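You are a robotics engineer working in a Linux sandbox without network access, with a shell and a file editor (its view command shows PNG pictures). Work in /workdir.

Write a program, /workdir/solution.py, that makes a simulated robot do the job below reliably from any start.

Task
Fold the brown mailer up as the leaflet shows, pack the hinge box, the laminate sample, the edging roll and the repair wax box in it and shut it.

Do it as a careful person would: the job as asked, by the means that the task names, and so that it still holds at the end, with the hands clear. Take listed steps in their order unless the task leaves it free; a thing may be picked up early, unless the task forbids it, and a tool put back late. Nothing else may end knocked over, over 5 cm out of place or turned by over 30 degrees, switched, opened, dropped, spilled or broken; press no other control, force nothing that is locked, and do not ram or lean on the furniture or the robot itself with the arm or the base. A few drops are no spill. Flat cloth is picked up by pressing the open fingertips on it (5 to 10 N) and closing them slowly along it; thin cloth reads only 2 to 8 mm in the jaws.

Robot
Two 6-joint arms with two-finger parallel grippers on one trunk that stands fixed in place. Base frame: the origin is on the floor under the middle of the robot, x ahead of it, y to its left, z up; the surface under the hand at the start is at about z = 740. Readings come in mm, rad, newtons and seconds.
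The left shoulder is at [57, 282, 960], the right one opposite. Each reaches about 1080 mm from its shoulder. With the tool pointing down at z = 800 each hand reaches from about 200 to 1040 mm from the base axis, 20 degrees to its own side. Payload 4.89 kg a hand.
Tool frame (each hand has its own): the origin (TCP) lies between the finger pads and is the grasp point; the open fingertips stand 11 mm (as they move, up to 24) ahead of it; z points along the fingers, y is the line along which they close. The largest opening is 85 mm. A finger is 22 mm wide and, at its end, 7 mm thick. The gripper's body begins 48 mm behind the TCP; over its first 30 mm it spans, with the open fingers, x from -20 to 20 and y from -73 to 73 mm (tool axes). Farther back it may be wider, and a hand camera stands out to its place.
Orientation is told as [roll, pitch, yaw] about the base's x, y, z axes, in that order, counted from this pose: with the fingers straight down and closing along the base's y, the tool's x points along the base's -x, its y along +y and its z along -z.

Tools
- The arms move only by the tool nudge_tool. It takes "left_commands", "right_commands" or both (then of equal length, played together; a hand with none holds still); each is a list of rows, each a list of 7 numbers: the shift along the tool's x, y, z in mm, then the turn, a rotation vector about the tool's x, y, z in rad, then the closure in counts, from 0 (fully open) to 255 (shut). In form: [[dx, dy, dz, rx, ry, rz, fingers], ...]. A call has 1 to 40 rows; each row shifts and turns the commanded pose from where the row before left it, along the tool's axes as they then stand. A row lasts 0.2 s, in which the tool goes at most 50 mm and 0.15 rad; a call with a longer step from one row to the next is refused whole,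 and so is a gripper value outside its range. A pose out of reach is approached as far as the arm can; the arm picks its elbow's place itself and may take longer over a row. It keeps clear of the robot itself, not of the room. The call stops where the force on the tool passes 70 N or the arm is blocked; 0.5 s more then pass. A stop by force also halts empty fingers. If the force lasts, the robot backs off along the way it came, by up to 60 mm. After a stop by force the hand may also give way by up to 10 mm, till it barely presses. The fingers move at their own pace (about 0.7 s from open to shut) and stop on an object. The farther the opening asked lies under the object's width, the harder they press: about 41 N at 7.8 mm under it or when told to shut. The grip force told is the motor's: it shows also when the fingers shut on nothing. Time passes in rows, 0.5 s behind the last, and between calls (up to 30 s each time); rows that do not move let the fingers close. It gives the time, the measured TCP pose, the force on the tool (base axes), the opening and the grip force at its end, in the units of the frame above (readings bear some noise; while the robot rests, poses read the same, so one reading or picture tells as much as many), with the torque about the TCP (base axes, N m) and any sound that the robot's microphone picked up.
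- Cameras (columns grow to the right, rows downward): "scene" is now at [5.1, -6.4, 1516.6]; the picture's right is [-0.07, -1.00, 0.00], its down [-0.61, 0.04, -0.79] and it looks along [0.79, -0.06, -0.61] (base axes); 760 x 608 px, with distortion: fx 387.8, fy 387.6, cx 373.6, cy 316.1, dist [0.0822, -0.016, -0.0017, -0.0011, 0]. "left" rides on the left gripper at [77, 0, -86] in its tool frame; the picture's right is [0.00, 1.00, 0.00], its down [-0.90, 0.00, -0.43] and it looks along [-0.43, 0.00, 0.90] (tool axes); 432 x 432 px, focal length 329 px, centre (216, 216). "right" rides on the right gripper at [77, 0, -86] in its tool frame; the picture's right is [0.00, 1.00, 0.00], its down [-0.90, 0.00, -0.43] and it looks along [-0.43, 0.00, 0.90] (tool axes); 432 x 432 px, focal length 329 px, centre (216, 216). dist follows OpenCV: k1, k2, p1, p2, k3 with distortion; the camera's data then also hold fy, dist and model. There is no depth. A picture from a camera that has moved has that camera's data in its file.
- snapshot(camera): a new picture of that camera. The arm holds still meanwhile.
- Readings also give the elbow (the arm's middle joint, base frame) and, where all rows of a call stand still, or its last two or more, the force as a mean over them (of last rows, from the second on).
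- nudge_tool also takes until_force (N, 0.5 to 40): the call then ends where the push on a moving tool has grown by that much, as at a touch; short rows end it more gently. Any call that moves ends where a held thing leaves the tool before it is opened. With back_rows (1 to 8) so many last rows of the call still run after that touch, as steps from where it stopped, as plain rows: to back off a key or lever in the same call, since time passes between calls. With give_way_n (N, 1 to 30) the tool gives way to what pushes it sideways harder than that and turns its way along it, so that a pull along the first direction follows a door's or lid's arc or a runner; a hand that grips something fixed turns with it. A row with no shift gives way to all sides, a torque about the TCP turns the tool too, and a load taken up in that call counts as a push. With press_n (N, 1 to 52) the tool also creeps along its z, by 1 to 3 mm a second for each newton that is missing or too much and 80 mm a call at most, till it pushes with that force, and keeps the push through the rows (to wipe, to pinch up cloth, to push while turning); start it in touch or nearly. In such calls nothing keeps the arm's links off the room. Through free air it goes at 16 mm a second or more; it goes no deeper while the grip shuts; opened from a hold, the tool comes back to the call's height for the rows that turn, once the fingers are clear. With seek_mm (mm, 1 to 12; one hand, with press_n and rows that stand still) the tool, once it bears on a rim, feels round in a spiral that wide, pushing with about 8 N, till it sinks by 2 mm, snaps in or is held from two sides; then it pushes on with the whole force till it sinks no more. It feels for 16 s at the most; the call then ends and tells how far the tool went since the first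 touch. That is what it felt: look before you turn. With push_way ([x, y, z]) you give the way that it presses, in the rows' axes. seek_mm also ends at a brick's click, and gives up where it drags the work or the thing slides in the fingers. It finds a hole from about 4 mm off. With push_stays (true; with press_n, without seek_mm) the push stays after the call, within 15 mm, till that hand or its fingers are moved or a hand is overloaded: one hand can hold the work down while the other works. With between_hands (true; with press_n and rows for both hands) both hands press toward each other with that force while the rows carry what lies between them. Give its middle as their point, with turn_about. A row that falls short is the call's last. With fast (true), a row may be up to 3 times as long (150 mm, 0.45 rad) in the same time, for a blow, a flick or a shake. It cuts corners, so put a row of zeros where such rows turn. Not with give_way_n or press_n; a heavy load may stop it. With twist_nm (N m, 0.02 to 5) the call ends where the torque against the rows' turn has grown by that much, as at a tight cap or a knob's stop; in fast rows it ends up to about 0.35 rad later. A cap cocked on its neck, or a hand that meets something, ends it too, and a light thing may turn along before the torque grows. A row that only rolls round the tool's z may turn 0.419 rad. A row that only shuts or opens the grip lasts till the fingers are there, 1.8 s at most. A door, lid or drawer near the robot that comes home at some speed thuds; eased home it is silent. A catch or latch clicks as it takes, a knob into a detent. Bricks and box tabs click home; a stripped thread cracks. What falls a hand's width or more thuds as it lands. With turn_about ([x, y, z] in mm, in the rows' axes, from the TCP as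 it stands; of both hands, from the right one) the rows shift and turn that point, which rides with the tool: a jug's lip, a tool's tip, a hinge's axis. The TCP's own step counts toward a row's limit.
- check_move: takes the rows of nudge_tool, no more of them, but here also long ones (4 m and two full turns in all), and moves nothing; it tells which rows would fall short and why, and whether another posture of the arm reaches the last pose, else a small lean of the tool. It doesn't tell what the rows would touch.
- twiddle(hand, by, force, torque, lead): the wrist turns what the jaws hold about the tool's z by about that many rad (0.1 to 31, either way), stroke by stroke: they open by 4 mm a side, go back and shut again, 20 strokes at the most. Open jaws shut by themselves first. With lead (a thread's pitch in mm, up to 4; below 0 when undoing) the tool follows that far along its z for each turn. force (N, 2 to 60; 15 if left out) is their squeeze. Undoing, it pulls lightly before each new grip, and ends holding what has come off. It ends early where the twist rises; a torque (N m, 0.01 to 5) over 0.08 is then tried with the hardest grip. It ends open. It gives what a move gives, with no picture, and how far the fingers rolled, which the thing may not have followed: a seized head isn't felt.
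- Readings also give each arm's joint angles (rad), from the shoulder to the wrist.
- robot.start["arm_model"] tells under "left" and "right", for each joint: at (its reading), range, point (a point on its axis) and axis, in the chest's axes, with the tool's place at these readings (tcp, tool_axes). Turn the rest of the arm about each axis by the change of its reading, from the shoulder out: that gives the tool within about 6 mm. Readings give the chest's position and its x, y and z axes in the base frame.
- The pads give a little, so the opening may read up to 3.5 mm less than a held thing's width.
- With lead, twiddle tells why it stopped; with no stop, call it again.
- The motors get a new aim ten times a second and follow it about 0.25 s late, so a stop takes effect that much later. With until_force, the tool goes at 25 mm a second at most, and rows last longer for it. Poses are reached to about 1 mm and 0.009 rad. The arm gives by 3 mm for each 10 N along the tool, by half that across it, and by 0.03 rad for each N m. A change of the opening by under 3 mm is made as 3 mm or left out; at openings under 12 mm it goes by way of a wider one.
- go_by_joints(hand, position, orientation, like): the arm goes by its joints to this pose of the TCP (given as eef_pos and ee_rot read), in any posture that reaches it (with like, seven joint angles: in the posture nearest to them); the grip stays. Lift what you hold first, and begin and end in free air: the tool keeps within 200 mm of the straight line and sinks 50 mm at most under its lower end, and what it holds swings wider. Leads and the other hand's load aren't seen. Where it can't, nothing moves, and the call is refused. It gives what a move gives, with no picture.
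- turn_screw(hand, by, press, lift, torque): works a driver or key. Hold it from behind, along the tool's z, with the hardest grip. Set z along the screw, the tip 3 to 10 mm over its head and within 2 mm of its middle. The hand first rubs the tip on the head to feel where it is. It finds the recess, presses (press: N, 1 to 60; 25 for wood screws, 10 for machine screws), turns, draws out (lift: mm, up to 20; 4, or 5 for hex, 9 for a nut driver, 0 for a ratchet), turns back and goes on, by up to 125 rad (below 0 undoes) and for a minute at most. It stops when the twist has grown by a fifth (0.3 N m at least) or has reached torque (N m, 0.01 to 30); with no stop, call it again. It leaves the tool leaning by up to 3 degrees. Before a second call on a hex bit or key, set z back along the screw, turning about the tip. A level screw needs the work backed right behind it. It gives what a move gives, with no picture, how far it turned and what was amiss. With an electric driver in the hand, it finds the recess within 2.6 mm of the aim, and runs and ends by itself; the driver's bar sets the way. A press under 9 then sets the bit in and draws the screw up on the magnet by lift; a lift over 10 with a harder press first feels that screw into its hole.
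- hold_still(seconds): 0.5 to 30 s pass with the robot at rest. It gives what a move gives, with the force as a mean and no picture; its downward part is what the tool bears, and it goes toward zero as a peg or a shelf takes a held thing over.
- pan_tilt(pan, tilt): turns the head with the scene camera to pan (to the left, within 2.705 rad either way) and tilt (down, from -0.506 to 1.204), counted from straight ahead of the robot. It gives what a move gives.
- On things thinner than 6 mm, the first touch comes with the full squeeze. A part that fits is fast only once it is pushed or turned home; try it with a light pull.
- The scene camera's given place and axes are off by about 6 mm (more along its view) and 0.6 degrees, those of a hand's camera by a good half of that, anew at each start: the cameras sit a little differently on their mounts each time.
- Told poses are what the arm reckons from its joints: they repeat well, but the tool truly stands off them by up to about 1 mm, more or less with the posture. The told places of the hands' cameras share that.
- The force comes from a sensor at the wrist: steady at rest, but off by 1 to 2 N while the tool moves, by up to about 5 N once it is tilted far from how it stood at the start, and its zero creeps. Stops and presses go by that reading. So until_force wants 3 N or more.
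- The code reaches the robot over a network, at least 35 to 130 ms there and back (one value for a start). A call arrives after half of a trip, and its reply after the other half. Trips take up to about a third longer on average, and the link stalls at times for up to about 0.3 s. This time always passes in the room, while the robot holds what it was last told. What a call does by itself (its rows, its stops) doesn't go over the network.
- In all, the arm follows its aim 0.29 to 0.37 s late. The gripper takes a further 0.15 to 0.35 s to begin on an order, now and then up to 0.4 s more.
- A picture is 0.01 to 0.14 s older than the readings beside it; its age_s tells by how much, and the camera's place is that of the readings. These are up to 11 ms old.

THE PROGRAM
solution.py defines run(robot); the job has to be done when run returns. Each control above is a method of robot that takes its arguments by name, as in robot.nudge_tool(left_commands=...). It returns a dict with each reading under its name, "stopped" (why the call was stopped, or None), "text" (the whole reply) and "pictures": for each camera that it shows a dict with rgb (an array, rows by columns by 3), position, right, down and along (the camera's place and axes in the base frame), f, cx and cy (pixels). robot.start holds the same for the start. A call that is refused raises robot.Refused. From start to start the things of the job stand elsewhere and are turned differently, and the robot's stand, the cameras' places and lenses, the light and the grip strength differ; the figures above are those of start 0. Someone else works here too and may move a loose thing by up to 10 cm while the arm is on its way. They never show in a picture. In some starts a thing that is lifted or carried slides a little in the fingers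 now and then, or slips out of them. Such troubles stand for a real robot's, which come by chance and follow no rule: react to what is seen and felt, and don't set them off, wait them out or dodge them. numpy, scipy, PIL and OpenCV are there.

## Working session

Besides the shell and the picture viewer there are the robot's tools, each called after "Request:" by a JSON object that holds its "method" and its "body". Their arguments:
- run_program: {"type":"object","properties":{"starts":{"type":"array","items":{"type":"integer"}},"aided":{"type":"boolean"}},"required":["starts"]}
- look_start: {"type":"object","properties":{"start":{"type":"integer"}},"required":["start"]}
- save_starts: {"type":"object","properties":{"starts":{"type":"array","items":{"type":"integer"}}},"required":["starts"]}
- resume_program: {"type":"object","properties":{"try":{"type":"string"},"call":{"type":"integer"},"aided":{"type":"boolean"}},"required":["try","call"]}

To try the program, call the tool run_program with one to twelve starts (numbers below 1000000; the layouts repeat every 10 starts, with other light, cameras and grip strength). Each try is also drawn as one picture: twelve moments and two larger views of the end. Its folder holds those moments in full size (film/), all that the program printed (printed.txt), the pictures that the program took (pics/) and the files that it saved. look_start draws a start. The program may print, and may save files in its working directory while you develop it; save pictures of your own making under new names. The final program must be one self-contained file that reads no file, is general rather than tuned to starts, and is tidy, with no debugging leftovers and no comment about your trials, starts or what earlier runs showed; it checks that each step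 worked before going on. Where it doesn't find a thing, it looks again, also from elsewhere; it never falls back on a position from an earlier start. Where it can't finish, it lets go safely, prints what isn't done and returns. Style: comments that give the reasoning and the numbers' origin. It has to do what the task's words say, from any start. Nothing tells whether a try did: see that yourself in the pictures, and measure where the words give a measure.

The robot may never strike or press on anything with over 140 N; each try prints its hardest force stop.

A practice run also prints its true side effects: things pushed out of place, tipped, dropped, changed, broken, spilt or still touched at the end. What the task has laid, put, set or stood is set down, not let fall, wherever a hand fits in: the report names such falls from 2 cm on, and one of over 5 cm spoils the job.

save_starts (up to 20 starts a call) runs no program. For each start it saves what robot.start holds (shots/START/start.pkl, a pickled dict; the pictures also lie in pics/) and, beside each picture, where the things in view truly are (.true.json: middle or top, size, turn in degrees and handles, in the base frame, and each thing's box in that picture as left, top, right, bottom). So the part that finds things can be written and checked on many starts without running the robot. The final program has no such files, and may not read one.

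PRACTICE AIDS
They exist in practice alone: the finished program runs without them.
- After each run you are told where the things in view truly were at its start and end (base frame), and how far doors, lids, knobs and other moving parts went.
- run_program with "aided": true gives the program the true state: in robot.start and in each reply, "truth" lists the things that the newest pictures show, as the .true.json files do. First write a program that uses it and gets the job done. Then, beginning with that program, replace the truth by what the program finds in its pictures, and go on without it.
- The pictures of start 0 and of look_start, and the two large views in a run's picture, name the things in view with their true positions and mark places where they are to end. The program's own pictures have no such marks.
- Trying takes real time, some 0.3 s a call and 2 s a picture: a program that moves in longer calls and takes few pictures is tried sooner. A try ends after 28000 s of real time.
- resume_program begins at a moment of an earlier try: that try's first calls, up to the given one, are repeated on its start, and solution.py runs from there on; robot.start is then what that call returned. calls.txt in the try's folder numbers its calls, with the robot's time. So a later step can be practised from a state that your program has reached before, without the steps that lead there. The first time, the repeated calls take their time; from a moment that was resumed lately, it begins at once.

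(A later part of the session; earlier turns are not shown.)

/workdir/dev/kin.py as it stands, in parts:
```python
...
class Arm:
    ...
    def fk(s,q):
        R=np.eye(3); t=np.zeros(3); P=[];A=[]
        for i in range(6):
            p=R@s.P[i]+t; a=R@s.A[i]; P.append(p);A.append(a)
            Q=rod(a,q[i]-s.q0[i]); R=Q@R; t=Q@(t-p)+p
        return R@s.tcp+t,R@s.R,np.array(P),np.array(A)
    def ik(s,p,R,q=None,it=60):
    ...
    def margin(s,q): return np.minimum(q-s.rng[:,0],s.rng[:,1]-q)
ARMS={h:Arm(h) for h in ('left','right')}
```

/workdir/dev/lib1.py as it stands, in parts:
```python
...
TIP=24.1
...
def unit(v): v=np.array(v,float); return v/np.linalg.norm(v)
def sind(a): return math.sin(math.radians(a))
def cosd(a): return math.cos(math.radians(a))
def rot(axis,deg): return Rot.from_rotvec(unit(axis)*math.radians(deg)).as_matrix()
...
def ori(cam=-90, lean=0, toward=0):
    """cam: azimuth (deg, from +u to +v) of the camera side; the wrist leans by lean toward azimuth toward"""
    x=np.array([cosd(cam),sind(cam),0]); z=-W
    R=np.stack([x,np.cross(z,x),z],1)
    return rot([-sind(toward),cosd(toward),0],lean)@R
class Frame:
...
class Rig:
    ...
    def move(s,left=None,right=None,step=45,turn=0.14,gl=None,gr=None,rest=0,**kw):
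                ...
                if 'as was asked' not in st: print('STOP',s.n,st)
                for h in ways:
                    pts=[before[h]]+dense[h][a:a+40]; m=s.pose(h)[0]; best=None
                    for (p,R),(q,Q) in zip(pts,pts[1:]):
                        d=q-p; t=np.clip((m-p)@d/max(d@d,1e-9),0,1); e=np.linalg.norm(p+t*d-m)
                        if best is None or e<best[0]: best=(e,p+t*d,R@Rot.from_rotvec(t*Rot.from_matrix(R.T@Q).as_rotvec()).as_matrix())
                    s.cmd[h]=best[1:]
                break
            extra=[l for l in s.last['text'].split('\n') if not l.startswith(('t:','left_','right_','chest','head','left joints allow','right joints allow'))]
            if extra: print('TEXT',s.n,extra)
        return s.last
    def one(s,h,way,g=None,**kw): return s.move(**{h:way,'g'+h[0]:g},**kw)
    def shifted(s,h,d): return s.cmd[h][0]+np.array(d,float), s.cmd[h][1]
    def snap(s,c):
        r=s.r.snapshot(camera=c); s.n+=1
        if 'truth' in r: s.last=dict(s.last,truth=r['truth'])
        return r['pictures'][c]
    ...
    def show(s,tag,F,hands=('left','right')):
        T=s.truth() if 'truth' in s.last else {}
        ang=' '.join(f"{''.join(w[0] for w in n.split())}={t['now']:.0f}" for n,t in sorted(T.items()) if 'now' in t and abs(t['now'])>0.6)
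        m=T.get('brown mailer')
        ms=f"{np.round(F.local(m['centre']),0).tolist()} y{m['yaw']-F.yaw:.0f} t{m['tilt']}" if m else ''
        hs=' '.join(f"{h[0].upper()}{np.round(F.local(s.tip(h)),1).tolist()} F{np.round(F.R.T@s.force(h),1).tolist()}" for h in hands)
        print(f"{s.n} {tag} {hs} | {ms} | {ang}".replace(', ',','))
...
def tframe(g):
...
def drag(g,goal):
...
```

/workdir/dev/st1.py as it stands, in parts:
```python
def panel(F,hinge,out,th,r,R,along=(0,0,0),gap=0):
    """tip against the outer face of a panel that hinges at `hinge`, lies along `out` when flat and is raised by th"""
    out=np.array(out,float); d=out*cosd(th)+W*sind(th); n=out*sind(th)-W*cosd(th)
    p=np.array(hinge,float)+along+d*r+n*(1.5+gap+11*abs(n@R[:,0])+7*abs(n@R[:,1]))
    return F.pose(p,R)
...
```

View /tmp/lay.png

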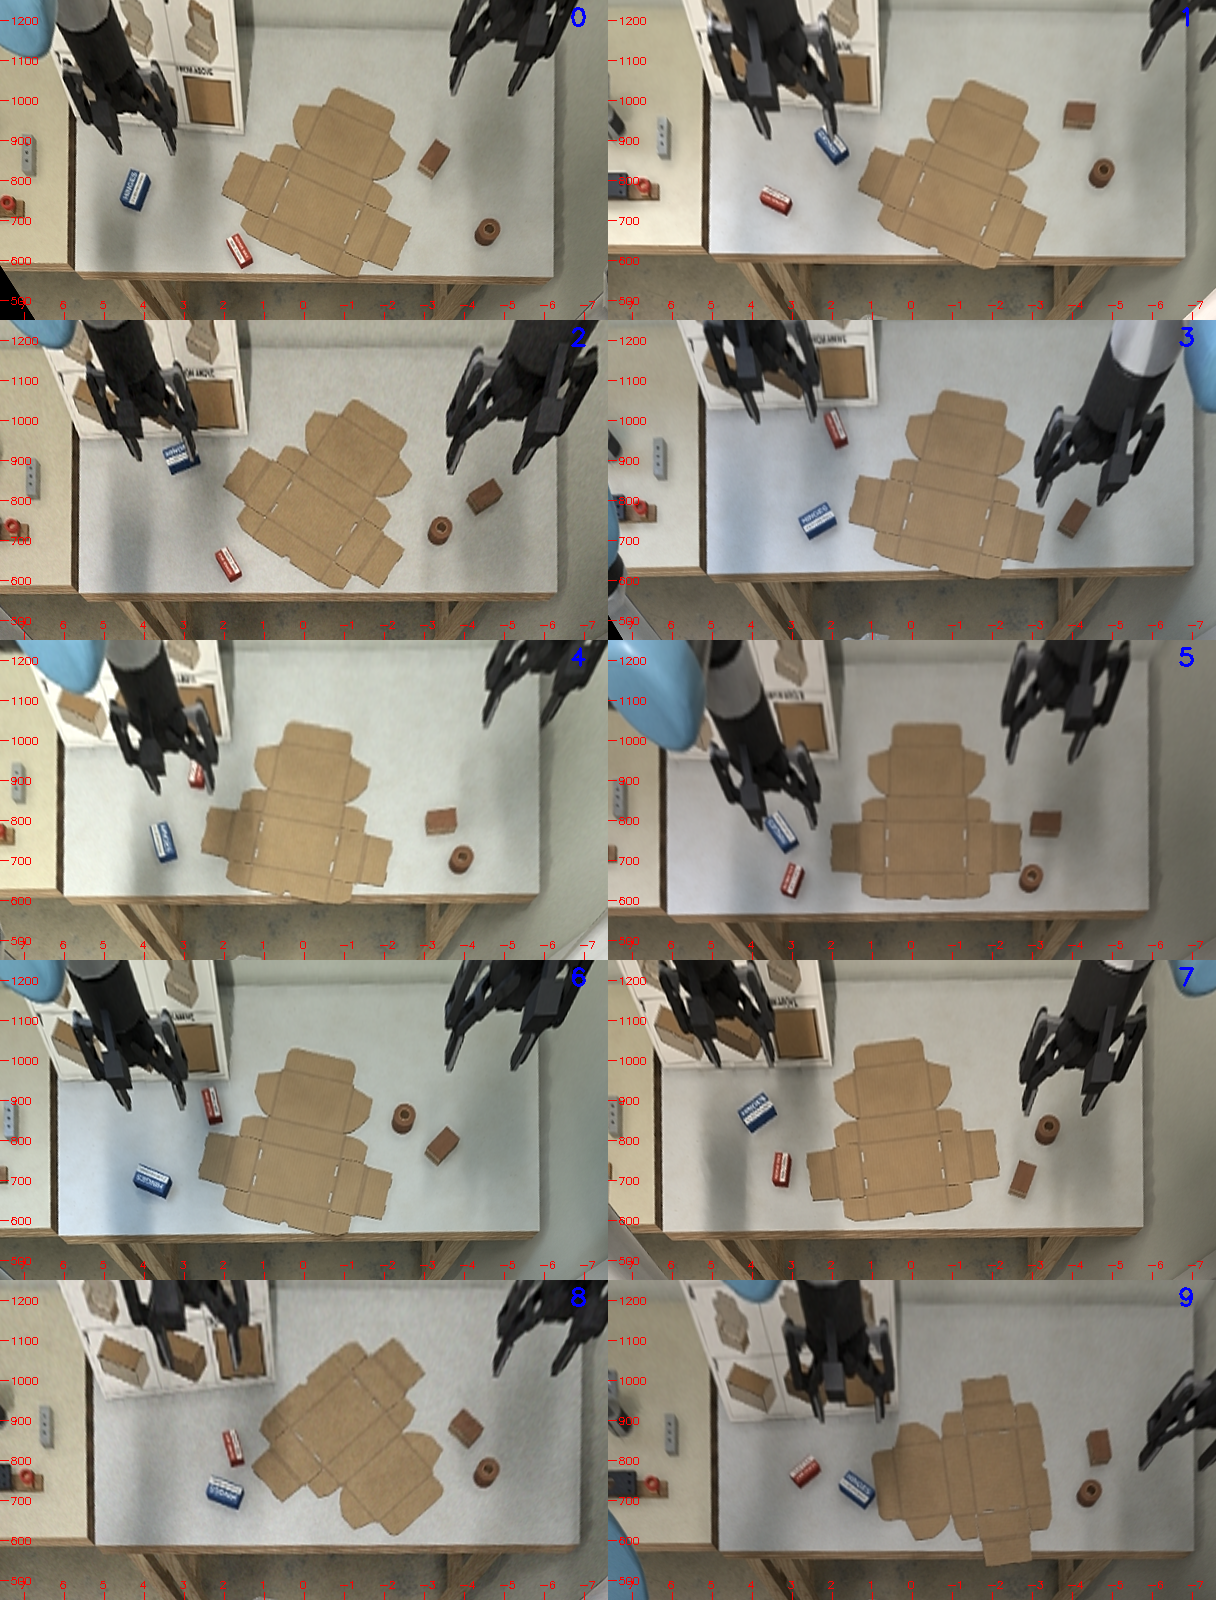

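```bash
cd /workdir/dev; cat > col.py <<'E'
"""offline clearance model: gripper surface points against card panels"""
import numpy as np, cv2, math
from lib1 import *
from kin import ARMS
def boxpts(c,h,R=np.eye(3),s=3.5):
    ax=[np.linspace(-a,a,max(2,int(2*a/s)+1)) for a in h]; P=[]
    for k in range(3):
        g=np.meshgrid(*[ax[i] if i!=k else np.array([-h[k],h[k]]) for i in range(3)]); P.append(np.stack([x.ravel() for x in g],1))
    return np.vstack(P)@R.T+c
def link(a,b,hx,t):
    a=np.array([0,*a]);b=np.array([0,*b]); d=b-a; L=np.linalg.norm(d); z=d/L; R=np.stack([U,np.cross(z,U),z],1)
    return boxpts((a+b)/2,(hx,t,L/2+t*0.7),R)
def cyl(c,axis,r,h,s=6):
    axis=unit(axis); x=unit(np.cross(axis,[.3,.5,.81])); y=np.cross(axis,x)
    a,t=np.meshgrid(np.arange(0,6.28,s/r),np.linspace(-h,h,int(2*h/s)+2)); a=a.ravel();t=t.ravel()
    return c+np.outer(np.cos(a)*r,x)+np.outer(np.sin(a)*r,y)+np.outer(t,axis)
def ext(gap): return math.sqrt(56.8**2-(gap/2-5.4)**2)-43+10.6
_c={}
def hand(gap):
    if gap in _c: return _c[gap]
    Z=-138.4; a=math.radians(40.8)-math.asin((gap/2-5.4)/56.8)
    def r(y,z): return y*math.cos(a)-z*math.sin(a), y*math.sin(a)+z*math.cos(a)
    e=ext(gap); parts={}
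    pad=boxpts([0,gap/2+3.5,e-19],(11,3.5,19),s=2)
    k0=np.array([30.6,54.9+Z]); k1=k0+r(31.5,-3.8); k2=k0+r(37.6,43.3); i0=np.array([12.7,61.4+Z]); i1=np.array([gap/2+7.3,e-45])
    fin=np.vstack([boxpts([0,gap/2+9,e-24],(7.5,3,18),s=2),link(i1,k2,7.5,6),link((gap/2+10,e-25),k2,7.5,4)])
    lk=np.vstack([link(k0,k1,13,6),link(k1,k2,13.5,6),link(i0,i1,19.5,5)])
    m=np.array([1,-1,1])
    parts['pad']=np.vstack([pad,pad*m]); parts['fin']=np.vstack([fin,fin*m]); parts['link']=np.vstack([lk,lk*m])
    parts['body']=np.vstack([boxpts([0,0,-66],(20,25,18)),boxpts([0,0,-95],(30,38,12)),cyl(np.array([0,0,-200.]),W,42,95),boxpts([-45,0,-104],(10,18,18))])
    Rc=rot(V,-25.5); parts['cam']=np.vstack([boxpts(np.array([77,0,-86])-Rc@[0,0,12],(22,22,13),Rc),boxpts([55,0,-118],(25,15,5))])
    _c[gap]=parts; return parts
def mirror(p): return [(-u,v) for u,v in p]
EARF=[(100,-67.5),(159.5,-67.5),(159.5,-109.5),(135,-123),(100,-125.5)]
PAN={ # name: (parent, hinge point, axis, outline in flat coordinates)
 'base':(None,None,None,[(-103.4,-64),(103.4,-64),(103.4,64),(-103.4,64)]),
 'fw':('base',(0,-64),-U,[(-100,-64),(100,-64),(100,-127.3),(-100,-127.3)]),
 'bw':('base',(0,64),U,[(-100,64),(100,64),(100,127),(-100,127)]),
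 'l':('bw',(0,127),U,[(-92.2,127),(92.2,127),(92.2,251.7),(-92.2,251.7)]),
 'tf':('l',(0,251.7),U,[(-87.5,251.7),(87.5,251.7),(87.5,288),(82,302),(68,308),(-68,308),(-82,302),(-87.5,288)])}
for s,n in ((1,'r'),(-1,'l')):
    f=(lambda p:p) if s>0 else mirror
    PAN[n+'fe']=('fw',(100*s,0),-V*s,f(EARF)); PAN[n+'be']=('bw',(100*s,0),-V*s,f([(u,-v) for u,v in EARF]))
    PAN[n+'ow']=('base',(103.4*s,0),-V*s,f([(103.4,-65.5),(166.3,-65.5),(166.3,65.5),(103.4,65.5)]))
    PAN[n+'wt']=(n+'ow',(166.3*s,0),-V*s,f([(166.3,-61.5),(173.1,-61.5),(173.1,61.5),(166.3,61.5)]))
    PAN[n+'iw']=(n+'wt',(173.1*s,0),-V*s,f([(173.1,-61.5),(233.7,-58.5),(233.7,58.5),(173.1,61.5)]))
    PAN[n+'lw']=('l',(92.2*s,0),-V*s,f([(92.2,128),(110,136),(132,155),(146.5,181),(146.5,225),(92.2,244)]))
def place(ang,R0_=np.eye(3),t0=np.zeros(3)):
    T={}
    for n,(par,h,ax,_) in PAN.items():
        if par is None: T[n]=(R0_,t0); continue
        Q=rot(ax,ang.get(n,0)); h=np.array([*h,1.5]); R,t=T[par]; T[n]=(R@Q,R@(h-Q@h)+t)
    return T
def polyd(q,poly):
    poly=np.array(poly,float); d=np.full(len(q),1e9); sg=[]
    for a,b in zip(poly,np.roll(poly,-1,0)):
        e=b-a; t=np.clip((q-a)@e/(e@e),0,1); d=np.minimum(d,np.linalg.norm(q-a-np.outer(t,e),axis=1)); sg.append(e[0]*(q-a)[:,1]-e[1]*(q-a)[:,0])
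    sg=np.array(sg); return np.where((sg>=0).all(0)|(sg<=0).all(0),0,d)
def pts(F,pose,gap=0):
    p,R=pose; return {k:(P@R.T+p-F.o)@F.R for k,P in hand(gap).items()}
def clear(F,pose,ang,gap=0,lim=12,T=None):
    T=T or place(ang); out=[]
    for k,P in pts(F,pose,gap).items():
        for n,(R,t) in T.items():
            q=(P-t)@R; m=np.abs(q[:,2]-1.5)<lim+2
            if not m.any(): continue
            d=np.hypot(polyd(q[m,:2],PAN[n][3]),q[m,2]-1.5).min()-1.5
            if d<lim: out.append(f'{k}-{n}:{d:.0f}')
        if P[:,2].min()<lim: out.append(f'{k}-table:{P[:,2].min():.0f}')
    return ' '.join(out)
def arm(h,pose,q=None):
    q,ok=ARMS[h].ik(*pose,q); t,R,P,A=ARMS[h].fk(q)
    caps=[(P[2],P[3],45),(P[3]+unit(P[3]-P[4])*15,P[4],45),(P[4]+unit(P[4]-P[5])*15,P[5],45),(P[5]-R[:,2]*15,t-R[:,2]*100,42)]
    return q,ok,caps
def capd(c1,c2):
    best=1e9
    for a,b,r in c1:
        A=np.linspace(a,b,15)
        for c,d,s in c2: best=min(best,np.linalg.norm(A[:,None]-np.linspace(c,d,15),axis=2).min()-r-s)
    return best
def hands(F,pl,pr,gl=0,gr=0):
    from scipy.spatial import cKDTree
    A=np.vstack(list(pts(F,pl,gl).values()));B=np.vstack(list(pts(F,pr,gr).values()))
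    return cKDTree(A).query(B[::3])[0].min()
def report(F,h,pose,ang,gap=0,tag='',q=None,T=None):
    q,ok,caps=arm(h,pose,q); ymin=min(min(a[1],b[1])-r for a,b,r in caps); zmin=min(min(a[2],b[2])-r for a,b,r in caps)
    print(tag,'ok' if ok else 'NOIK',f'elb{q[2]:.2f} w2 {q[4]:.2f} w3 {q[5]:.2f} mg{ARMS[h].margin(q).min():.2f} y{ymin:.0f} z{zmin-740:.0f}',clear(F,pose,ang,gap,T=T)); return q
def draw(F,items,ang,name='/tmp/v.png',T=None):
    T=T or place(ang); ims=[]
    for ex,ey,oy in ((U,V,330),(U,W,520),(V,W,520)):
        im=np.full((600,640,3),255,np.uint8); f=lambda P:np.stack([320+1.2*P@ex,oy+30-1.2*P@ey],-1).astype(np.int32)
        for pose,gap in items:
            for (k,P),c in zip(pts(F,pose,gap).items(),[(0,0,255),(0,120,0),(90,90,90),(170,170,170),(255,120,0)]):
                for x,y in f(P):
                    if 0<=x<640 and 0<=y<600: im[y,x]=c
        for n,(R,t) in T.items(): cv2.polylines(im,[f(np.array([[u,v,1.5] for u,v in PAN[n][3]])@R.T+t)],True,(30,90,160),1)
        ims.append(im)
    cv2.imwrite(name,np.hstack(ims))
E
python3 - <<'E'
import re
s=open('lib1.py').read()
s=s.replace("""            extra=[l for l in s.last['text'].split('\\n') if not l.startswith(('t:','left_','right_','chest','head','left joints allow','right joints allow'))]
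            if extra: print('TEXT',s.n,extra)""","""            extra=[l for l in s.last['text'].split('\\n') if not l.startswith(('t:','left_','right_','chest','head','left joints allow','right joints allow','stops so far'))]
            if extra: print('TEXT',s.n,extra)
            if 'out of reach' in s.last['text'] or 'short' in s.last['text']: raise RuntimeError('short')""")
open('lib1.py','w').write(s)
E
cat > /tmp/t.py <<'E'
import sys; sys.path.insert(0,'/workdir/dev')
from col import *
exec(open('/workdir/dev/st1.py').read())
for cx,cy in ((640,0),(710,-60)):
  F=Frame(cx,cy,-90); P=F.pose; print('centre',cx,cy)
  RS=ori(180,50,0)
  Rt=rot(U,18); t0=np.array([0,-79,0])-Rt@[0,-79,0]; T=place({},Rt,t0)
  q=None
  for p in ([165,199,130],[165,199,60],[150,199,40],[105,199,14]): q=report(F,'right',P(p,RS),{},tag=str(p),T=T,q=q)
  for th in (20,40,60,80,100):
    R=ori(180,50,0)
    q=report(F,'right',panel(F,(0,64,1.5),V,th,135,R,U*105),{'bw':th},tag=f'th{th}',q=q)
draw(F,[(P([105,199,14],RS),0)],{},T=T)
E
python3 /tmp/t.py
```

```text
centre 640 0
[165, 199, 130] ok elb1.19 w2 0.70 w3 1.41 mg1.09 y-544 z168 
[165, 199, 60] ok elb1.22 w2 0.70 w3 1.41 mg1.00 y-544 z98 
[150, 199, 40] ok elb1.22 w2 0.70 w3 1.44 mg0.97 y-532 z78 
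[105, 199, 14] ok elb1.19 w2 0.70 w3 1.53 mg0.91 y-493 z52 pad-table:6 link-rlw:8 body-rlw:5
th20 ok elb1.21 w2 0.70 w3 1.52 mg0.95 y-493 z74 pad-l:4 pad-rlw:-1 fin-l:11 fin-rlw:-1 link-rlw:-1
th40 ok elb1.29 w2 0.70 w3 1.52 mg1.05 y-493 z117 pad-l:4 pad-rlw:-1 fin-l:11 fin-rlw:-1 link-rlw:-1
th60 ok elb1.41 w2 0.70 w3 1.52 mg1.17 y-493 z150 pad-l:4 pad-rlw:-1 fin-l:11 fin-rlw:-1 link-rlw:-1
th80 ok elb1.57 w2 0.70 w3 1.52 mg1.28 y-492 z171 pad-l:4 pad-rlw:-1 fin-l:11 fin-rlw:-1 link-rlw:-1
th100 ok elb1.72 w2 0.70 w3 1.51 mg1.14 y-492 z174 pad-l:6 pad-rlw:-0 fin-l:11 fin-rlw:-1 link-rlw:-1
centre 710 -60
[165, 199, 130] ok elb0.83 w2 0.71 w3 1.31 mg0.80 y-597 z168 
[165, 199, 60] ok elb0.87 w2 0.71 w3 1.31 mg0.84 y-597 z98 
[150, 199, 40] ok elb0.88 w2 0.71 w3 1.34 mg0.81 y-584 z78 
[105, 199, 14] ok elb0.87 w2 0.70 w3 1.42 mg0.77 y-545 z52 pad-table:6 link-rlw:8 body-rlw:5
th20 ok elb0.90 w2 0.70 w3 1.42 mg0.81 y-545 z74 pad-l:4 pad-rlw:-1 fin-l:11 fin-rlw:-1 link-rlw:-1
th40 ok elb1.00 w2 0.70 w3 1.41 mg0.92 y-545 z117 pad-l:4 pad-rlw:-1 fin-l:11 fin-rlw:-1 link-rlw:-1
th60 ok elb1.15 w2 0.70 w3 1.41 mg1.04 y-545 z150 pad-l:4 pad-rlw:-1 fin-l:11 fin-rlw:-1 link-rlw:-1
th80 ok elb1.32 w2 0.71 w3 1.40 mg1.16 y-544 z171 pad-l:4 pad-rlw:-1 fin-l:11 fin-rlw:-1 link-rlw:-1
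th100 ok elb1.50 w2 0.71 w3 1.39 mg1.27 y-543 z174 pad-l:6 pad-rlw:-0 fin-l:11 fin-rlw:-1 link-rlw:-1
```

View /tmp/v.png

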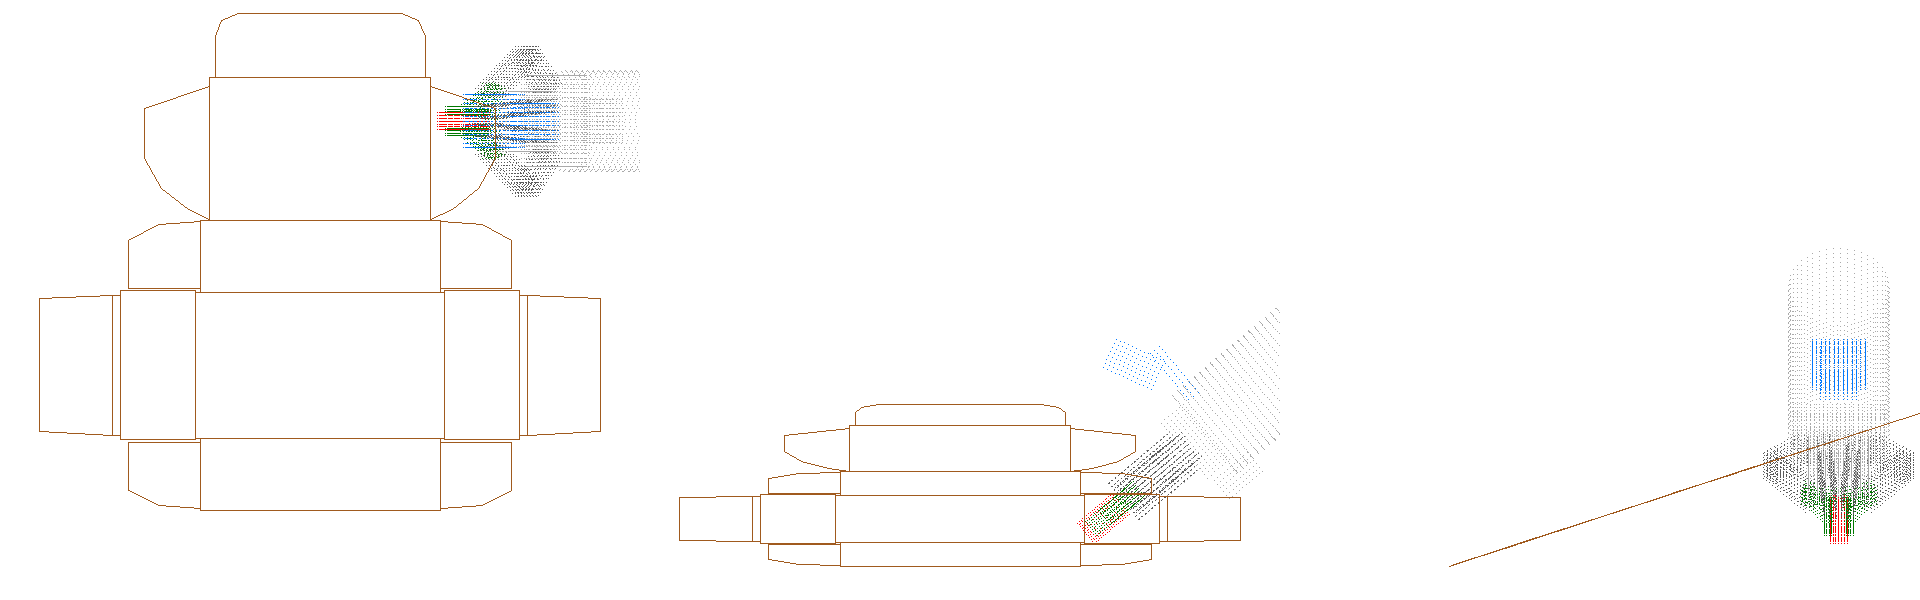

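```bash
cd /workdir/dev; cat > st1.py <<'E'
def panel(F,hinge,out,th,r,R,along=(0,0,0),gap=0):
    """tip against the outer face of a panel that hinges at `hinge`, lies along `out` when flat and is raised by th"""
    out=np.array(out,float); d=out*cosd(th)+W*sind(th); n=out*sind(th)-W*cosd(th)
    p=np.array(hinge,float)+along+d*r+n*(1.5+gap+11*abs(n@R[:,0])+7*abs(n@R[:,1]))
    return F.pose(p,R)
def lin(x,xs,ys): return float(np.interp(x,xs,ys))
def hold(g,F,h,u,v,R,depth=12,tip=TIP,half=7):
    low=3+11*abs(R[2,0])+half*abs(R[2,1]); o=(0,0,tip)
    g.one(h,[F.pose([u,v,low+8],R,o)],step=30)
    g.one(h,[F.pose([u,v,low],R,o),F.pose([u,v-0.2*depth,low-depth],R,o)],step=5)
RHOLD=ori(-90,38,205); RSCOOP=ori(180,50,0)
def bw_way(F,th):
    R=ori(lin(th,[95,130],[180,270]),lin(th,[95,130],[50,25]),0)
    return panel(F,(0,64,1.5),V,th,lin(th,[100,125],[135,48]),R,U*lin(th,[100,125],[110,40]),gap=lin(th,[0,90,100,120],[-10,6,6,0]))
def fw_way(F,th):
    R=ori(-90,lin(th,[20,90],[45,25]),lin(th,[20,90],[-90,-40]))
    return panel(F,(0,-64,1.5),-V,th,46,R,U*32)
def seesaw(g,F):
    P=F.pose; RL=RHOLD; RS=RSCOOP
    g.move(left=[P([-35,-112,80],RL),P([-35,-112,16],RL)],right=[P([175,199,120],RS)],gl=255,gr=255)
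    g.move(left=P([-35,-110,-2],RL),step=4); g.show('seesaw',F)
    g.move(right=[P([175,199,55],RS),P([125,199,14],RS),P([110,199,14],RS)],step=15); g.show('under',F)
    g.move(left=[P([-35,-112,16],RL),P([-35,-112,40],RL)],step=5); g.show('let go',F)
    g.move(left=P([-35,10,70],RL)); g.move(left=P([-35,15,20],RL),step=6)
    hold(g,F,'left',-35,15,RL); g.show('hold',F)
    for ths in ([10,20,30,40],[50,60,70,80,90,95],[80,65,50,40]):
        g.move(right=[bw_way(F,t) for t in ths],step=15); g.show(f'arc{ths[-1]}',F)
    g.move(right=g.shifted('right',F.R@[65,0,20]),step=25); g.show('out',F)
def front_wall(g,F):
    P=F.pose; R=fw_way(F,0)[1]
    g.move(right=[P([175,60,200],RSCOOP),(P([32,-160,100],ori(-90,45,-90))),P([32,-150,-25],ori(-90,45,-90))])
    for ths in ([-22,-10,0,15,30],[45,60,75,90],[105,120,135],[145],[150],[155],[158],[140,120,100,80,70]):
        g.move(right=[fw_way(F,t) for t in ths],step=8); g.show(f'fw{ths[-1]}',F)
    g.move(right=g.shifted('right',F.R@[0,-10,60]),step=25); g.show('out',F)
RSIDE=ori(180,15,180)
def back_wall(g,F):
    P=F.pose
    g.move(left=[P([-35,15,30],RHOLD),P([-60,0,100],RHOLD)],step=20)
    g.move(left=[P([-190,0,80],RSIDE)],right=[P([175,60,200],RSCOOP)],gl=0)
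    hold(g,F,'left',-190,0,RSIDE,depth=18,tip=10.6,half=0); g.show('hold',F)
    p,R=bw_way(F,38)
    g.move(right=[(p+F.R@[70,0,20],R)]); g.move(right=(p,R),step=20)
    for ths in ([50,60,70,80,90],[100,105,110,115,120,125,130,135],[145],[150],[155],[158],[140,130,120,110,100,90,80]):
        g.move(right=[bw_way(F,t) for t in ths],step=12); g.show(f'bw{ths[-1]}',F)
    g.move(right=g.shifted('right',F.R@[70,10,20]),step=25); g.show('out',F)
E
cat > /tmp/t.py <<'E'
import sys; sys.path.insert(0,'/workdir/dev')
from col import *
exec(open('/workdir/dev/st1.py').read())
F=Frame(700,0,-90); P=F.pose
hl=P([-35,15,10],RHOLD)
for a in ({'bw':95},{'bw':50,'fw':90},{'bw':50,'fw':125},{'bw':50,'fw':155,'lfe':-50}): report(F,'left',hl,a,tag=str(a))
q=None
for th in (-22,0,30,60,90,120,155):
    q=report(F,'right',fw_way(F,th),{'bw':47,'fw':th},tag=f'fw{th} hh{hands(F,hl,fw_way(F,th)):.0f}',q=q)
hl=P([-190,0,6],RSIDE,(0,0,10.6))
for th in (90,120,155): report(F,'left',hl,{'bw':th,'fw':85,'lbe':-40*(th>150)},gap=85,tag='side')
for th in (10,40,70,95,100,105,110,115,120,125,135,155):
    q=report(F,'right',bw_way(F,th),{'bw':th,'fw':85},tag=f'bw{th}',q=q)
E
python3 /tmp/t.py
```

```text
{'bw': 95} ok elb1.74 w2 1.04 w3 0.29 mg1.12 y62 z66 pad-base:0 pad-table:3 fin-base:3 fin-table:6
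{'bw': 50, 'fw': 90} ok elb1.74 w2 1.04 w3 0.29 mg1.12 y62 z66 pad-base:0 pad-table:3 fin-base:3 fin-table:6
{'bw': 50, 'fw': 125} ok elb1.74 w2 1.04 w3 0.29 mg1.12 y62 z66 pad-base:0 pad-table:3 fin-base:3 fin-table:6 link-fw:5 link-lfe:10 body-fw:3 body-lfe:5
{'bw': 50, 'fw': 155, 'lfe': -50} ok elb1.74 w2 1.04 w3 0.29 mg1.12 y62 z66 pad-base:0 pad-fw:2 pad-table:3 fin-base:3 fin-fw:3 fin-table:6 link-fw:-1 link-lfe:-1 body-lfe:10
fw-22 hh67 ok elb2.00 w2 1.97 w3 0.43 mg0.86 y-276 z25 pad-fw:-1 pad-table:-29 fin-fw:-1 fin-table:-22 link-table:-6 cam-table:-19
fw0 hh66 ok elb2.02 w2 1.97 w3 0.44 mg0.84 y-280 z38 pad-fw:-1 pad-table:-16 fin-fw:-1 fin-table:-9 link-table:7 cam-table:-5
fw30 hh66 ok elb2.07 w2 1.84 w3 0.44 mg0.80 y-306 z64 pad-fw:-1 pad-table:6 fin-fw:-1
fw60 hh80 ok elb2.06 w2 1.51 w3 0.41 mg0.80 y-359 z96 pad-fw:-0 fin-fw:3
fw90 hh72 ok elb1.92 w2 1.35 w3 0.36 mg0.94 y-384 z118 pad-fw:-0 fin-fw:5
fw120 hh54 ok elb1.85 w2 1.34 w3 0.35 mg1.01 y-383 z117 pad-fw:-0 fin-fw:6
fw155 hh39 ok elb1.78 w2 1.34 w3 0.33 mg1.08 y-379 z96 pad-fw:-0 fin-fw:5
side ok elb1.67 w2 1.31 w3 -1.52 mg1.19 y177 z71 pad-lwt:8 pad-liw:0 pad-table:3 fin-liw:7 fin-table:10
side ok elb1.67 w2 1.31 w3 -1.52 mg1.19 y177 z71 pad-lwt:8 pad-liw:0 pad-table:3 fin-liw:7 fin-table:10
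side ok elb1.67 w2 1.31 w3 -1.52 mg1.19 y177 z71 pad-lwt:8 pad-liw:0 pad-table:3 fin-liw:7 fin-table:10
bw10 ok elb0.91 w2 0.70 w3 1.52 mg0.79 y-497 z60 pad-l:10 pad-rlw:-1 fin-rlw:-1 link-rlw:8
bw40 ok elb1.03 w2 0.70 w3 1.52 mg0.93 y-497 z119 pad-l:9 pad-rlw:-1 fin-rlw:-1 link-rlw:-1
bw70 ok elb1.25 w2 0.70 w3 1.51 mg1.10 y-497 z162 pad-l:10 pad-rlw:-1 fin-rlw:-1 link-rlw:-1
bw95 ok elb1.46 w2 0.70 w3 1.51 mg1.23 y-497 z175 pad-rlw:6 fin-rlw:-1 link-rlw:4
bw100 ok elb1.49 w2 0.76 w3 1.31 mg1.26 y-487 z181 pad-rlw:6 fin-rlw:-1 link-rlw:4
bw105 ok elb1.50 w2 0.82 w3 1.14 mg1.25 y-465 z168 pad-l:4 pad-rlw:5 fin-l:6 fin-rlw:-1 link-rlw:-1 body-rlw:9
bw110 ok elb1.50 w2 0.89 w3 0.96 mg1.24 y-444 z155 pad-l:3 pad-rlw:8 fin-l:2 fin-rlw:-1 link-l:11 link-rlw:-1 body-rlw:3 cam-tf:3
bw115 ok elb1.49 w2 0.95 w3 0.78 mg1.21 y-432 z141 pad-l:1 fin-l:2 fin-rlw:1 link-l:7 link-rlw:-1 body-rlw:8 cam-tf:-1
bw120 ok elb1.46 w2 1.02 w3 0.60 mg1.18 y-419 z128 pad-bw:5 pad-l:-0 fin-bw:7 fin-l:2 fin-rlw:7 link-l:4 link-rlw:1 cam-l:4 cam-tf:-1 cam-rlw:11
bw125 ok elb1.41 w2 1.08 w3 0.42 mg1.14 y-406 z115 pad-bw:-0 pad-l:5 fin-bw:3 fin-l:8 link-l:11 cam-l:-1 cam-tf:-1 cam-rlw:-1
bw135 ok elb1.42 w2 1.14 w3 0.21 mg1.15 y-400 z114 pad-bw:-0 pad-l:6 fin-bw:5 fin-l:10 cam-l:2 cam-tf:7 cam-rlw:-1
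bw155 ok elb1.47 w2 1.14 w3 0.21 mg1.15 y-399 z100 pad-bw:-0 pad-l:5 fin-bw:4 fin-l:9
```

```bash
cd /workdir/dev; python3 - <<'E'
s=open('st1.py').read()
a=s.index('def bw_way'); b=s.index('def fw_way')
s=s[:a]+'''def bw_way(F,th):
    R=ori(180,lin(th,[95,135],[50,30]),lin(th,[90,110],[0,35]))
    return panel(F,(0,64,1.5),V,th,lin(th,[115,140],[135,48]),R,U*lin(th,[95,130],[110,40]),gap=lin(th,[0,90,100,120],[-10,6,6,0]))
'''+s[b:]
s=s.replace('''    P=F.pose; R=fw_way(F,0)[1]
''','''    P=F.pose; RL=ori(-90,30,170)
    g.move(left=[P([-35,15,25],RHOLD),P([-40,40,25],RL)],step=10); hold(g,F,'left',-40,40,RL)
''').replace("g.move(left=[P([-35,15,30],RHOLD),P([-60,0,100],RHOLD)],step=20)","g.move(left=[P([-40,40,30],ori(-90,30,170)),P([-60,10,100],RHOLD)],step=20)")
open('st1.py','w').write(s)
E
cat > /tmp/t.py <<'E'
import sys; sys.path.insert(0,'/workdir/dev')
from col import *
exec(open('/workdir/dev/st1.py').read())
F=Frame(700,0,-90); P=F.pose
hl=P([-40,40,9],ori(-90,30,170))
for a in ({'bw':50,'fw':90},{'bw':55,'fw':125},{'bw':55,'fw':158,'lfe':-50}): report(F,'left',hl,a,tag=str(a))
print(hands(F,hl,fw_way(F,155)))
q=None
for th in (90,95,100,105,110,115,120,125,130,135,140,155):
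    q=report(F,'right',bw_way(F,th),{'bw':th,'fw':85},tag=f'bw{th}',q=q)
E
python3 /tmp/t.py; cd ..; cat dev/lib1.py dev/st1.py > solution.py; cat >> solution.py <<'E'
def run(robot):
    g=Rig(robot); g.snap('scene')
    F=tframe(g); print(F.o,F.yaw)
    F=drag(g,Frame(623+15+64,0,-90))
    seesaw(g,F); g.snap('scene'); F=tframe(g)
    front_wall(g,F); g.snap('scene'); F=tframe(g)
    back_wall(g,F); g.snap('scene')
E
```

```text
{'bw': 50, 'fw': 90} ok elb1.37 w2 1.05 w3 0.16 mg1.07 y59 z74 pad-base:2 pad-table:5 fin-base:5 fin-table:8
{'bw': 55, 'fw': 125} ok elb1.37 w2 1.05 w3 0.16 mg1.07 y59 z74 pad-base:2 pad-table:5 fin-base:5 fin-table:8
{'bw': 55, 'fw': 158, 'lfe': -50} ok elb1.37 w2 1.05 w3 0.16 mg1.07 y59 z74 pad-base:2 pad-table:5 fin-base:5 fin-table:8
74.23987264358566
bw90 ok elb1.42 w2 0.70 w3 1.51 mg1.21 y-497 z174 pad-l:12 pad-rlw:6 fin-rlw:-1 link-rlw:1
bw95 ok elb1.32 w2 0.72 w3 1.44 mg1.18 y-495 z175 pad-rlw:6 fin-rlw:-1 link-rlw:3
bw100 ok elb1.21 w2 0.79 w3 1.44 mg1.15 y-474 z179 pad-l:10 pad-rlw:6 fin-l:10 fin-rlw:4 link-rlw:2
bw105 ok elb1.11 w2 0.87 w3 1.46 mg1.08 y-449 z181 pad-l:7 pad-rlw:4 fin-l:7 fin-rlw:4 link-rlw:8
bw110 ok elb1.03 w2 0.95 w3 1.50 mg1.00 y-434 z182 pad-l:3 pad-rlw:4 fin-l:4 fin-rlw:4
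bw115 ok elb1.10 w2 0.98 w3 1.55 mg1.07 y-427 z182 pad-l:1 pad-rlw:10 fin-l:3 fin-rlw:10
bw120 ok elb1.14 w2 1.00 w3 1.59 mg1.11 y-420 z165 pad-l:-0 fin-l:2
bw125 ok elb1.16 w2 1.03 w3 1.63 mg1.11 y-412 z149 pad-l:-0 fin-l:3
bw130 ok elb1.16 w2 1.06 w3 1.67 mg1.08 y-403 z133 pad-l:-0 fin-l:3
bw135 ok elb1.15 w2 1.10 w3 1.69 mg1.06 y-399 z119 pad-bw:3 pad-l:-0 fin-bw:10 fin-l:4
bw140 ok elb1.12 w2 1.10 w3 1.69 mg1.03 y-398 z104 pad-bw:-0 pad-l:9 fin-bw:4 fin-l:5
bw155 ok elb1.17 w2 1.10 w3 1.69 mg1.03 y-397 z93 pad-bw:-0 pad-l:8 fin-bw:6 fin-l:7
```

Request:
{"method": "run_program", "body": {"starts": [4], "aided": true}}

```text
start 4: the program ran to its end; ended at 101 s after 55 calls; force stops 0; side effects: spares mailer left inner is still touched; picture: runs/014_start4/film.png
truly, at the start (base frame, mm): brown mailer middle [745.0, 28.0, 741.0], turned -101.0 degrees; hinge box middle [750.0, 361.0, 749.0], turned -165.0 degrees; brown mailer inside top [749.0, 28.0, 743.0], turned -101.0 degrees; laminate sample middle [797.0, -330.0, 749.0], turned -84.0 degrees; edging roll middle [701.0, -380.0, 749.0], turned 41.0 degrees; repair wax box middle [930.0, 274.0, 748.0], turned 171.0 degrees; brown mailer left front ear middle [678.0, 173.0, 741.0], turned to -0.0 degrees (shut 90.0, open 0.0); brown mailer left wall top middle [778.0, 195.0, 741.0], turned to 0.0 degrees (shut 90.0, open 0.0); brown mailer left outer wall middle [771.0, 161.0, 741.0], turned to 0.0 degrees (shut 90.0, open 0.0); brown mailer left inner wall middle [784.0, 229.0, 741.0], turned to 0.0 degrees (shut 90.0, open 0.0); brown mailer front wall middle [652.0, 47.0, 741.0], turned to 0.0 degrees (shut 90.0, open 0.0); brown mailer right inner wall middle [706.0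, -172.0, 741.0], turned to 0.0 degrees (shut 90.0, open 0.0); brown mailer right wall top middle [713.0, -138.0, 741.0], turned to 0.0 degrees (shut 90.0, open 0.0); brown mailer left back ear middle [862.0, 137.0, 741.0], turned to 0.0 degrees (shut 90.0, open 0.0); brown mailer right outer wall middle [719.0, -104.0, 741.0], turned to 0.0 degrees (shut 90.0, open 0.0); brown mailer right back ear middle [813.0, -116.0, 741.0], turned to 0.0 degrees (shut 90.0, open 0.0)
truly, at the end (base frame, mm): brown mailer middle [704.0, 6.0, 742.0], turned -84.0 degrees; hinge box middle [750.0, 361.0, 749.0], turned -165.0 degrees; brown mailer inside top [708.0, 7.0, 743.0], turned -84.0 degrees; laminate sample middle [797.0, -330.0, 749.0], turned -84.0 degrees; edging roll middle [701.0, -380.0, 749.0], turned 41.0 degrees; repair wax box middle [930.0, 274.0, 748.0], turned 171.0 degrees; brown mailer left inner wall middle [682.0, 209.0, 741.0], turned to 0.3 degrees (shut 90.0, open 0.0); brown mailer left wall top middle [685.0, 175.0, 741.0], turned to -0.2 degrees (shut 90.0, open 0.0); brown mailer left outer wall middle [689.0, 141.0, 742.0], turned to -0.0 degrees (shut 90.0, open 0.0); brown mailer left front ear middle [616.0, 126.0, 770.0], turned to -10.0 degrees (shut 90.0, open 0.0); brown mailer left back ear middle [783.0, 144.0, 746.0], turned to 0.9 degrees (shut 90.0, open 0.0); brown mailer right back ear middle [811.0, -111.0, 746.0], turned to 0.0 degrees (shut 90.0, open 0.0); brown mailer right lid wing middle [903.0, -86.0, 770.0], turned to 26.3 degrees (shut 90.0, open 0.0); brown mailer right inner wall middle [726.0, -196.0, 742.0], turned to 0.0 degrees (shut 90.0, open 0.0); brown mailer right wall top middle [722.0, -162.0, 742.0], turned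 to 0.0 degrees (shut 90.0, open 0.0); brown mailer left lid wing middle [880.0, 142.0, 759.0], turned to 0.0 degrees (shut 90.0, open 0.0)
truly, parts that move: brown mailer left front ear turns from 90 (shut) to 0 (open) degrees: -0 at the start, -27.5 to 1.3 on the way, -10 at the end; brown mailer left wall top turns from 90 (shut) to 0 (open) degrees: 0 at the start, -0.2 to 0.1 on the way, -0.2 at the end; brown mailer left outer wall turns from 90 (shut) to 0 (open) degrees: 0 at the start, 0 to 1.6 on the way, -0 at the end; brown mailer left inner wall turns from 90 (shut) to 0 (open) degrees: 0 at the start, -0.1 to 0.3 on the way, 0.3 at the end; brown mailer front wall turns from 90 (shut) to 0 (open) degrees: 0 at the start, -4.4 to 146.8 on the way, 79.5 at the end; brown mailer right inner wall turns from 90 (shut) to 0 (open) degrees: 0 at the start, 0 to 0 on the way, 0 at the end; brown mailer right wall top turns from 90 (shut) to 0 (open) degrees: 0 at the start, 0 to 0 on the way, 0 at the end; brown mailer left back ear turns from 90 (shut) to 0 (open) degrees: 0 at the start, 0 to 1 on the way, 0.9 at the end
t0 | bw=7 lbe=1 lfe=1 low=1 rlw=26
31 fw30 L[-40.3,40.4,6.6] F[0.2,4.7,20.9] R[32.4,-111.8,12.9] F[-3.5,-4.9,-4.5] | [-0.0,0.0,10.0] y1 t8 | bw=8 fw=13 lbe=1 lfe=1 low=2 l=-1
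32 fw90 L[-39.7,41.0,5.6] F[2.5,5.6,18.8] R[31.7,-79.3,46.7] F[-2.5,-5.2,-3.6] | [1.0,1.0,8.0] y2 t6 | bw=9 fw=74 lbe=1 lfe=1 low=1 l=-1 row=1
33 fw135 L[-39.7,40.6,4.1] F[1.4,5.3,15.5] R[32.4,-39.3,40.5] F[-0.6,-5.8,-1.3] | [1.0,1.0,2.0] y2 t0 | bw=9 fw=130 lbe=1 l=-1
34 fw145 L[-39.7,40.6,4.0] F[1.6,5.8,15.3] R[32.4,-33.6,35.6] F[-0.5,-7.7,2.8] | [1.0,1.0,1.0] y2 t0 | bw=9 fw=138 lbe=1 lfe=-5 l=-1 rfe=-5
35 fw150 L[-40.4,40.2,4.0] F[0.0,4.8,14.6] R[32.6,-29.8,33.3] F[-0.4,-7.6,4.3] | [1.0,3.0,1.0] y3 t0 | bw=9 fw=141 lbe=1 lfe=-12 l=-1 rfe=-12
36 fw155 L[-40.4,40.2,4.0] F[-0.1,5.2,14.6] R[32.5,-27.6,30.5] F[0.1,-10.3,6.9] | [1.0,3.0,1.0] y3 t0 | bw=9 fw=144 lbe=1 lfe=-20 l=-1 rfe=-20
37 fw158 L[-40.4,40.2,4.0] F[0.0,5.3,14.6] R[32.5,-26.2,28.7] F[0.4,-9.2,8.5] | [1.0,3.0,1.0] y3 t0 | bw=9 fw=147 lbe=1 lfe=-28 l=-1 rfe=-28
38 fw70 L[-40.4,40.2,3.9] F[-0.0,4.1,15.0] R[33.2,-92.8,40.4] F[-0.8,-0.7,-1.0] | [1.0,3.0,1.0] y3 t0 | bw=9 fw=80 lbe=1 lfe=-10 l=-1 rfe=-10
39 out L[-40.4,40.2,3.9] F[-0.3,4.6,14.8] R[33.1,-102.4,100.2] F[-1.0,-0.4,-1.5] | [1.0,3.0,1.0] y3 t0 | bw=9 fw=80 lbe=1 lfe=-10 l=-1 rfe=-10
44 hold L[-186.8,-0.7,-8.0] F[1.2,-0.0,37.1] R[176.1,58.1,200.4] F[-0.6,-0.3,-0.3] | [1.0,-1.0,2.0] y0 t0 | bw=9 fw=80 lbe=1 lfe=-10
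47 bw90 L[-186.9,-0.8,-8.1] F[1.0,-0.1,38.0] R[111.0,77.6,136.5] F[-0.1,-0.2,-0.2] | [1.0,-1.0,2.0] y0 t0 | lbe=1 lfe=-10 rlw=26
48 bw135 L[-186.9,-0.8,-8.1] F[0.4,-0.5,38.1] R[41.1,23.1,53.6] F[-0.4,0.5,-0.1] | [1.0,-1.0,2.0] y0 t0 | bw=9 fw=80 lbe=1 lfe=-10 rfe=-10
49 bw145 L[-186.9,-0.8,-8.1] F[1.0,-0.6,38.1] R[40.7,28.7,35.3] F[-0.6,1.2,-0.3] | [1.0,-1.0,2.0] y0 t0 | bw=9 fw=80 lbe=1 lfe=-10
50 bw150 L[-186.9,-0.8,-8.1] F[0.9,-0.2,37.9] R[40.6,25.6,31.3] F[0.0,1.4,-0.1] | [1.0,-1.0,2.0] y0 t0 | bw=9 fw=80 lbe=1 lfe=-10
51 bw155 L[-186.9,-0.8,-8.1] F[1.0,-0.0,37.1] R[40.3,22.3,27.7] F[-0.4,0.5,-0.6] | [1.0,-1.0,2.0] y0 t0 | bw=9 fw=80 lbe=1 lfe=-10 rfe=-10
52 bw158 L[-186.9,-0.8,-8.1] F[1.2,-0.3,37.7] R[40.6,21.5,24.9] F[-0.6,1.1,-0.2] | [1.0,-1.0,2.0] y0 t0 | bw=9 fw=80 lbe=1 lfe=-10 rfe=-10
53 bw80 L[-186.9,-0.8,-8.1] F[1.2,-0.1,37.5] R[110.7,100.4,131.4] F[-0.4,-0.2,-1.1] | [1.0,-1.0,2.0] y0 t0 | bw=9 lbe=1 lfe=-10 rlw=26
54 out L[-186.9,-0.9,-8.1] F[-0.2,-0.5,37.9] R[181.6,109.7,151.2] F[-0.2,0.3,-1.5] | [1.0,-1.0,2.0] y0 t0 | lbe=1 lfe=-10 rlw=26
```

```bash
cd /workdir; head -24 runs/014_start4/printed.txt
```

```text
[745.33655323  28.46749324 740.        ] -101.0734547362052
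drag [745.33655323  28.46749324 740.        ] -101.0734547362052
3 press L[-104.5,30.4,3.5] F[0.3,-1.3,7.0] R[104.1,50.0,3.8] F[0.6,-2.0,5.8] | [1.0,-0.0,1.0] y0 t0 | 
4 dragged L[-72.7,-26.4,3.8] F[-2.2,2.9,6.4] R[128.2,33.2,3.6] F[-3.1,2.9,6.7] | [28.0,-31.0,1.0] y7 t0 | 
drag [709.92916963   6.40961889 740.        ] -93.67493383967751
7 press L[-104.6,37.4,3.4] F[-0.1,-1.2,6.9] R[105.2,43.5,3.4] F[0.5,-2.4,7.5] | [0.0,0.0,1.0] y-0 t0 | 
8 dragged L[-101.2,24.1,3.5] F[-2.3,4.5,6.2] R[107.8,42.7,3.6] F[-1.7,-0.1,6.9] | [4.0,-5.0,1.0] y3 t0 | 
drag [703.82229678   2.24708114 740.        ] -91.31628034221879
11 press L[-105.4,38.5,3.7] F[-0.1,-1.6,7.0] R[104.8,40.6,3.6] F[-0.2,-1.7,7.6] | [0.0,0.0,1.0] y0 t0 | 
12 dragged L[-104.7,36.7,3.5] F[-1.8,4.0,6.4] R[105.7,41.4,3.3] F[-1.3,-1.9,7.7] | [1.0,-1.0,1.0] y0 t0 | 
drag [702.92642603   0.80046474 740.        ] -90.64137202531944
15 seesaw L[-35.6,-110.8,-2.1] F[0.5,-0.1,1.1] R[175.5,198.4,120.0] F[-0.6,-0.6,-1.7] | [-0.0,-2.0,15.0] y-0 t9 | bw=-1 fw=-4
16 under L[-35.5,-110.5,-2.6] F[1.1,-0.7,0.0] R[110.7,198.7,13.7] F[-0.5,-0.2,-1.1] | [-5.0,-1.0,16.0] y3 t10 | bw=-1 fw=-4
17 let go L[-35.6,-112.3,39.2] F[0.5,-0.2,-1.9] R[110.8,198.7,13.8] F[-0.2,-0.7,-1.6] | [-5.0,-1.0,15.0] y3 t9 | bw=-1 fw=-2 lfe=1 rlw=1
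21 hold L[-35.8,14.8,6.4] F[-1.1,5.0,15.7] R[110.8,198.5,13.4] F[0.0,-0.6,-2.6] | [-7.0,-1.0,1.0] y4 t0 | bw=10 lbe=1 lfe=1 low=1 l=5 rlw=14
22 arc40 L[-35.8,14.8,6.4] F[-1.2,4.9,15.6] R[111.4,173.4,80.6] F[0.5,1.4,-3.6] | [-7.0,-1.0,1.0] y4 t0 | bw=26 lbe=1 lfe=1 low=1 l=7 rlw=44
23 arc95 L[-35.7,14.5,6.4] F[-0.7,4.1,15.9] R[110.4,66.7,137.0] F[-0.4,-0.1,-1.2] | [-7.0,-1.0,1.0] y4 t0 | bw=7 lbe=1 lfe=1 low=1
24 arc40 L[-35.7,14.5,6.4] F[-0.8,3.8,16.0] R[110.7,172.1,80.8] F[-0.2,-0.6,-0.5] | [-7.0,-1.0,1.0] y4 t0 | bw=7 lbe=1 lfe=1 low=1 l=-2 rlw=26
25 out L[-35.7,14.5,6.4] F[-2.0,4.0,16.0] R[175.4,172.3,101.0] F[-0.9,0.3,-1.0] | [-7.0,-1.0,1.0] y4 t0 | bw=7 lbe=1 lfe=1 low=1 rlw=26
31 fw30 L[-40.3,40.4,6.6] F[0.2,4.7,20.9] R[32.4,-111.8,12.9] F[-3.5,-4.9,-4.5] | [-0.0,0.0,10.0] y1 t8 | bw=8 fw=13 lbe=1 lfe=1 low=2 l=-1
32 fw90 L[-39.7,41.0,5.6] F[2.5,5.6,18.8] R[31.7,-79.3,46.7] F[-2.5,-5.2,-3.6] | [1.0,1.0,8.0] y2 t6 | bw=9 fw=74 lbe=1 lfe=1 low=1 l=-1 row=1
33 fw135 L[-39.7,40.6,4.1] F[1.4,5.3,15.5] R[32.4,-39.3,40.5] F[-0.6,-5.8,-1.3] | [1.0,1.0,2.0] y2 t0 | bw=9 fw=130 lbe=1 l=-1
34 fw145 L[-39.7,40.6,4.0] F[1.6,5.8,15.3] R[32.4,-33.6,35.6] F[-0.5,-7.7,2.8] | [1.0,1.0,1.0] y2 t0 | bw=9 fw=138 lbe=1 lfe=-5 l=-1 rfe=-5
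35 fw150 L[-40.4,40.2,4.0] F[0.0,4.8,14.6] R[32.6,-29.8,33.3] F[-0.4,-7.6,4.3] | [1.0,3.0,1.0] y3 t0 | bw=9 fw=141 lbe=1 lfe=-12 l=-1 rfe=-12
```

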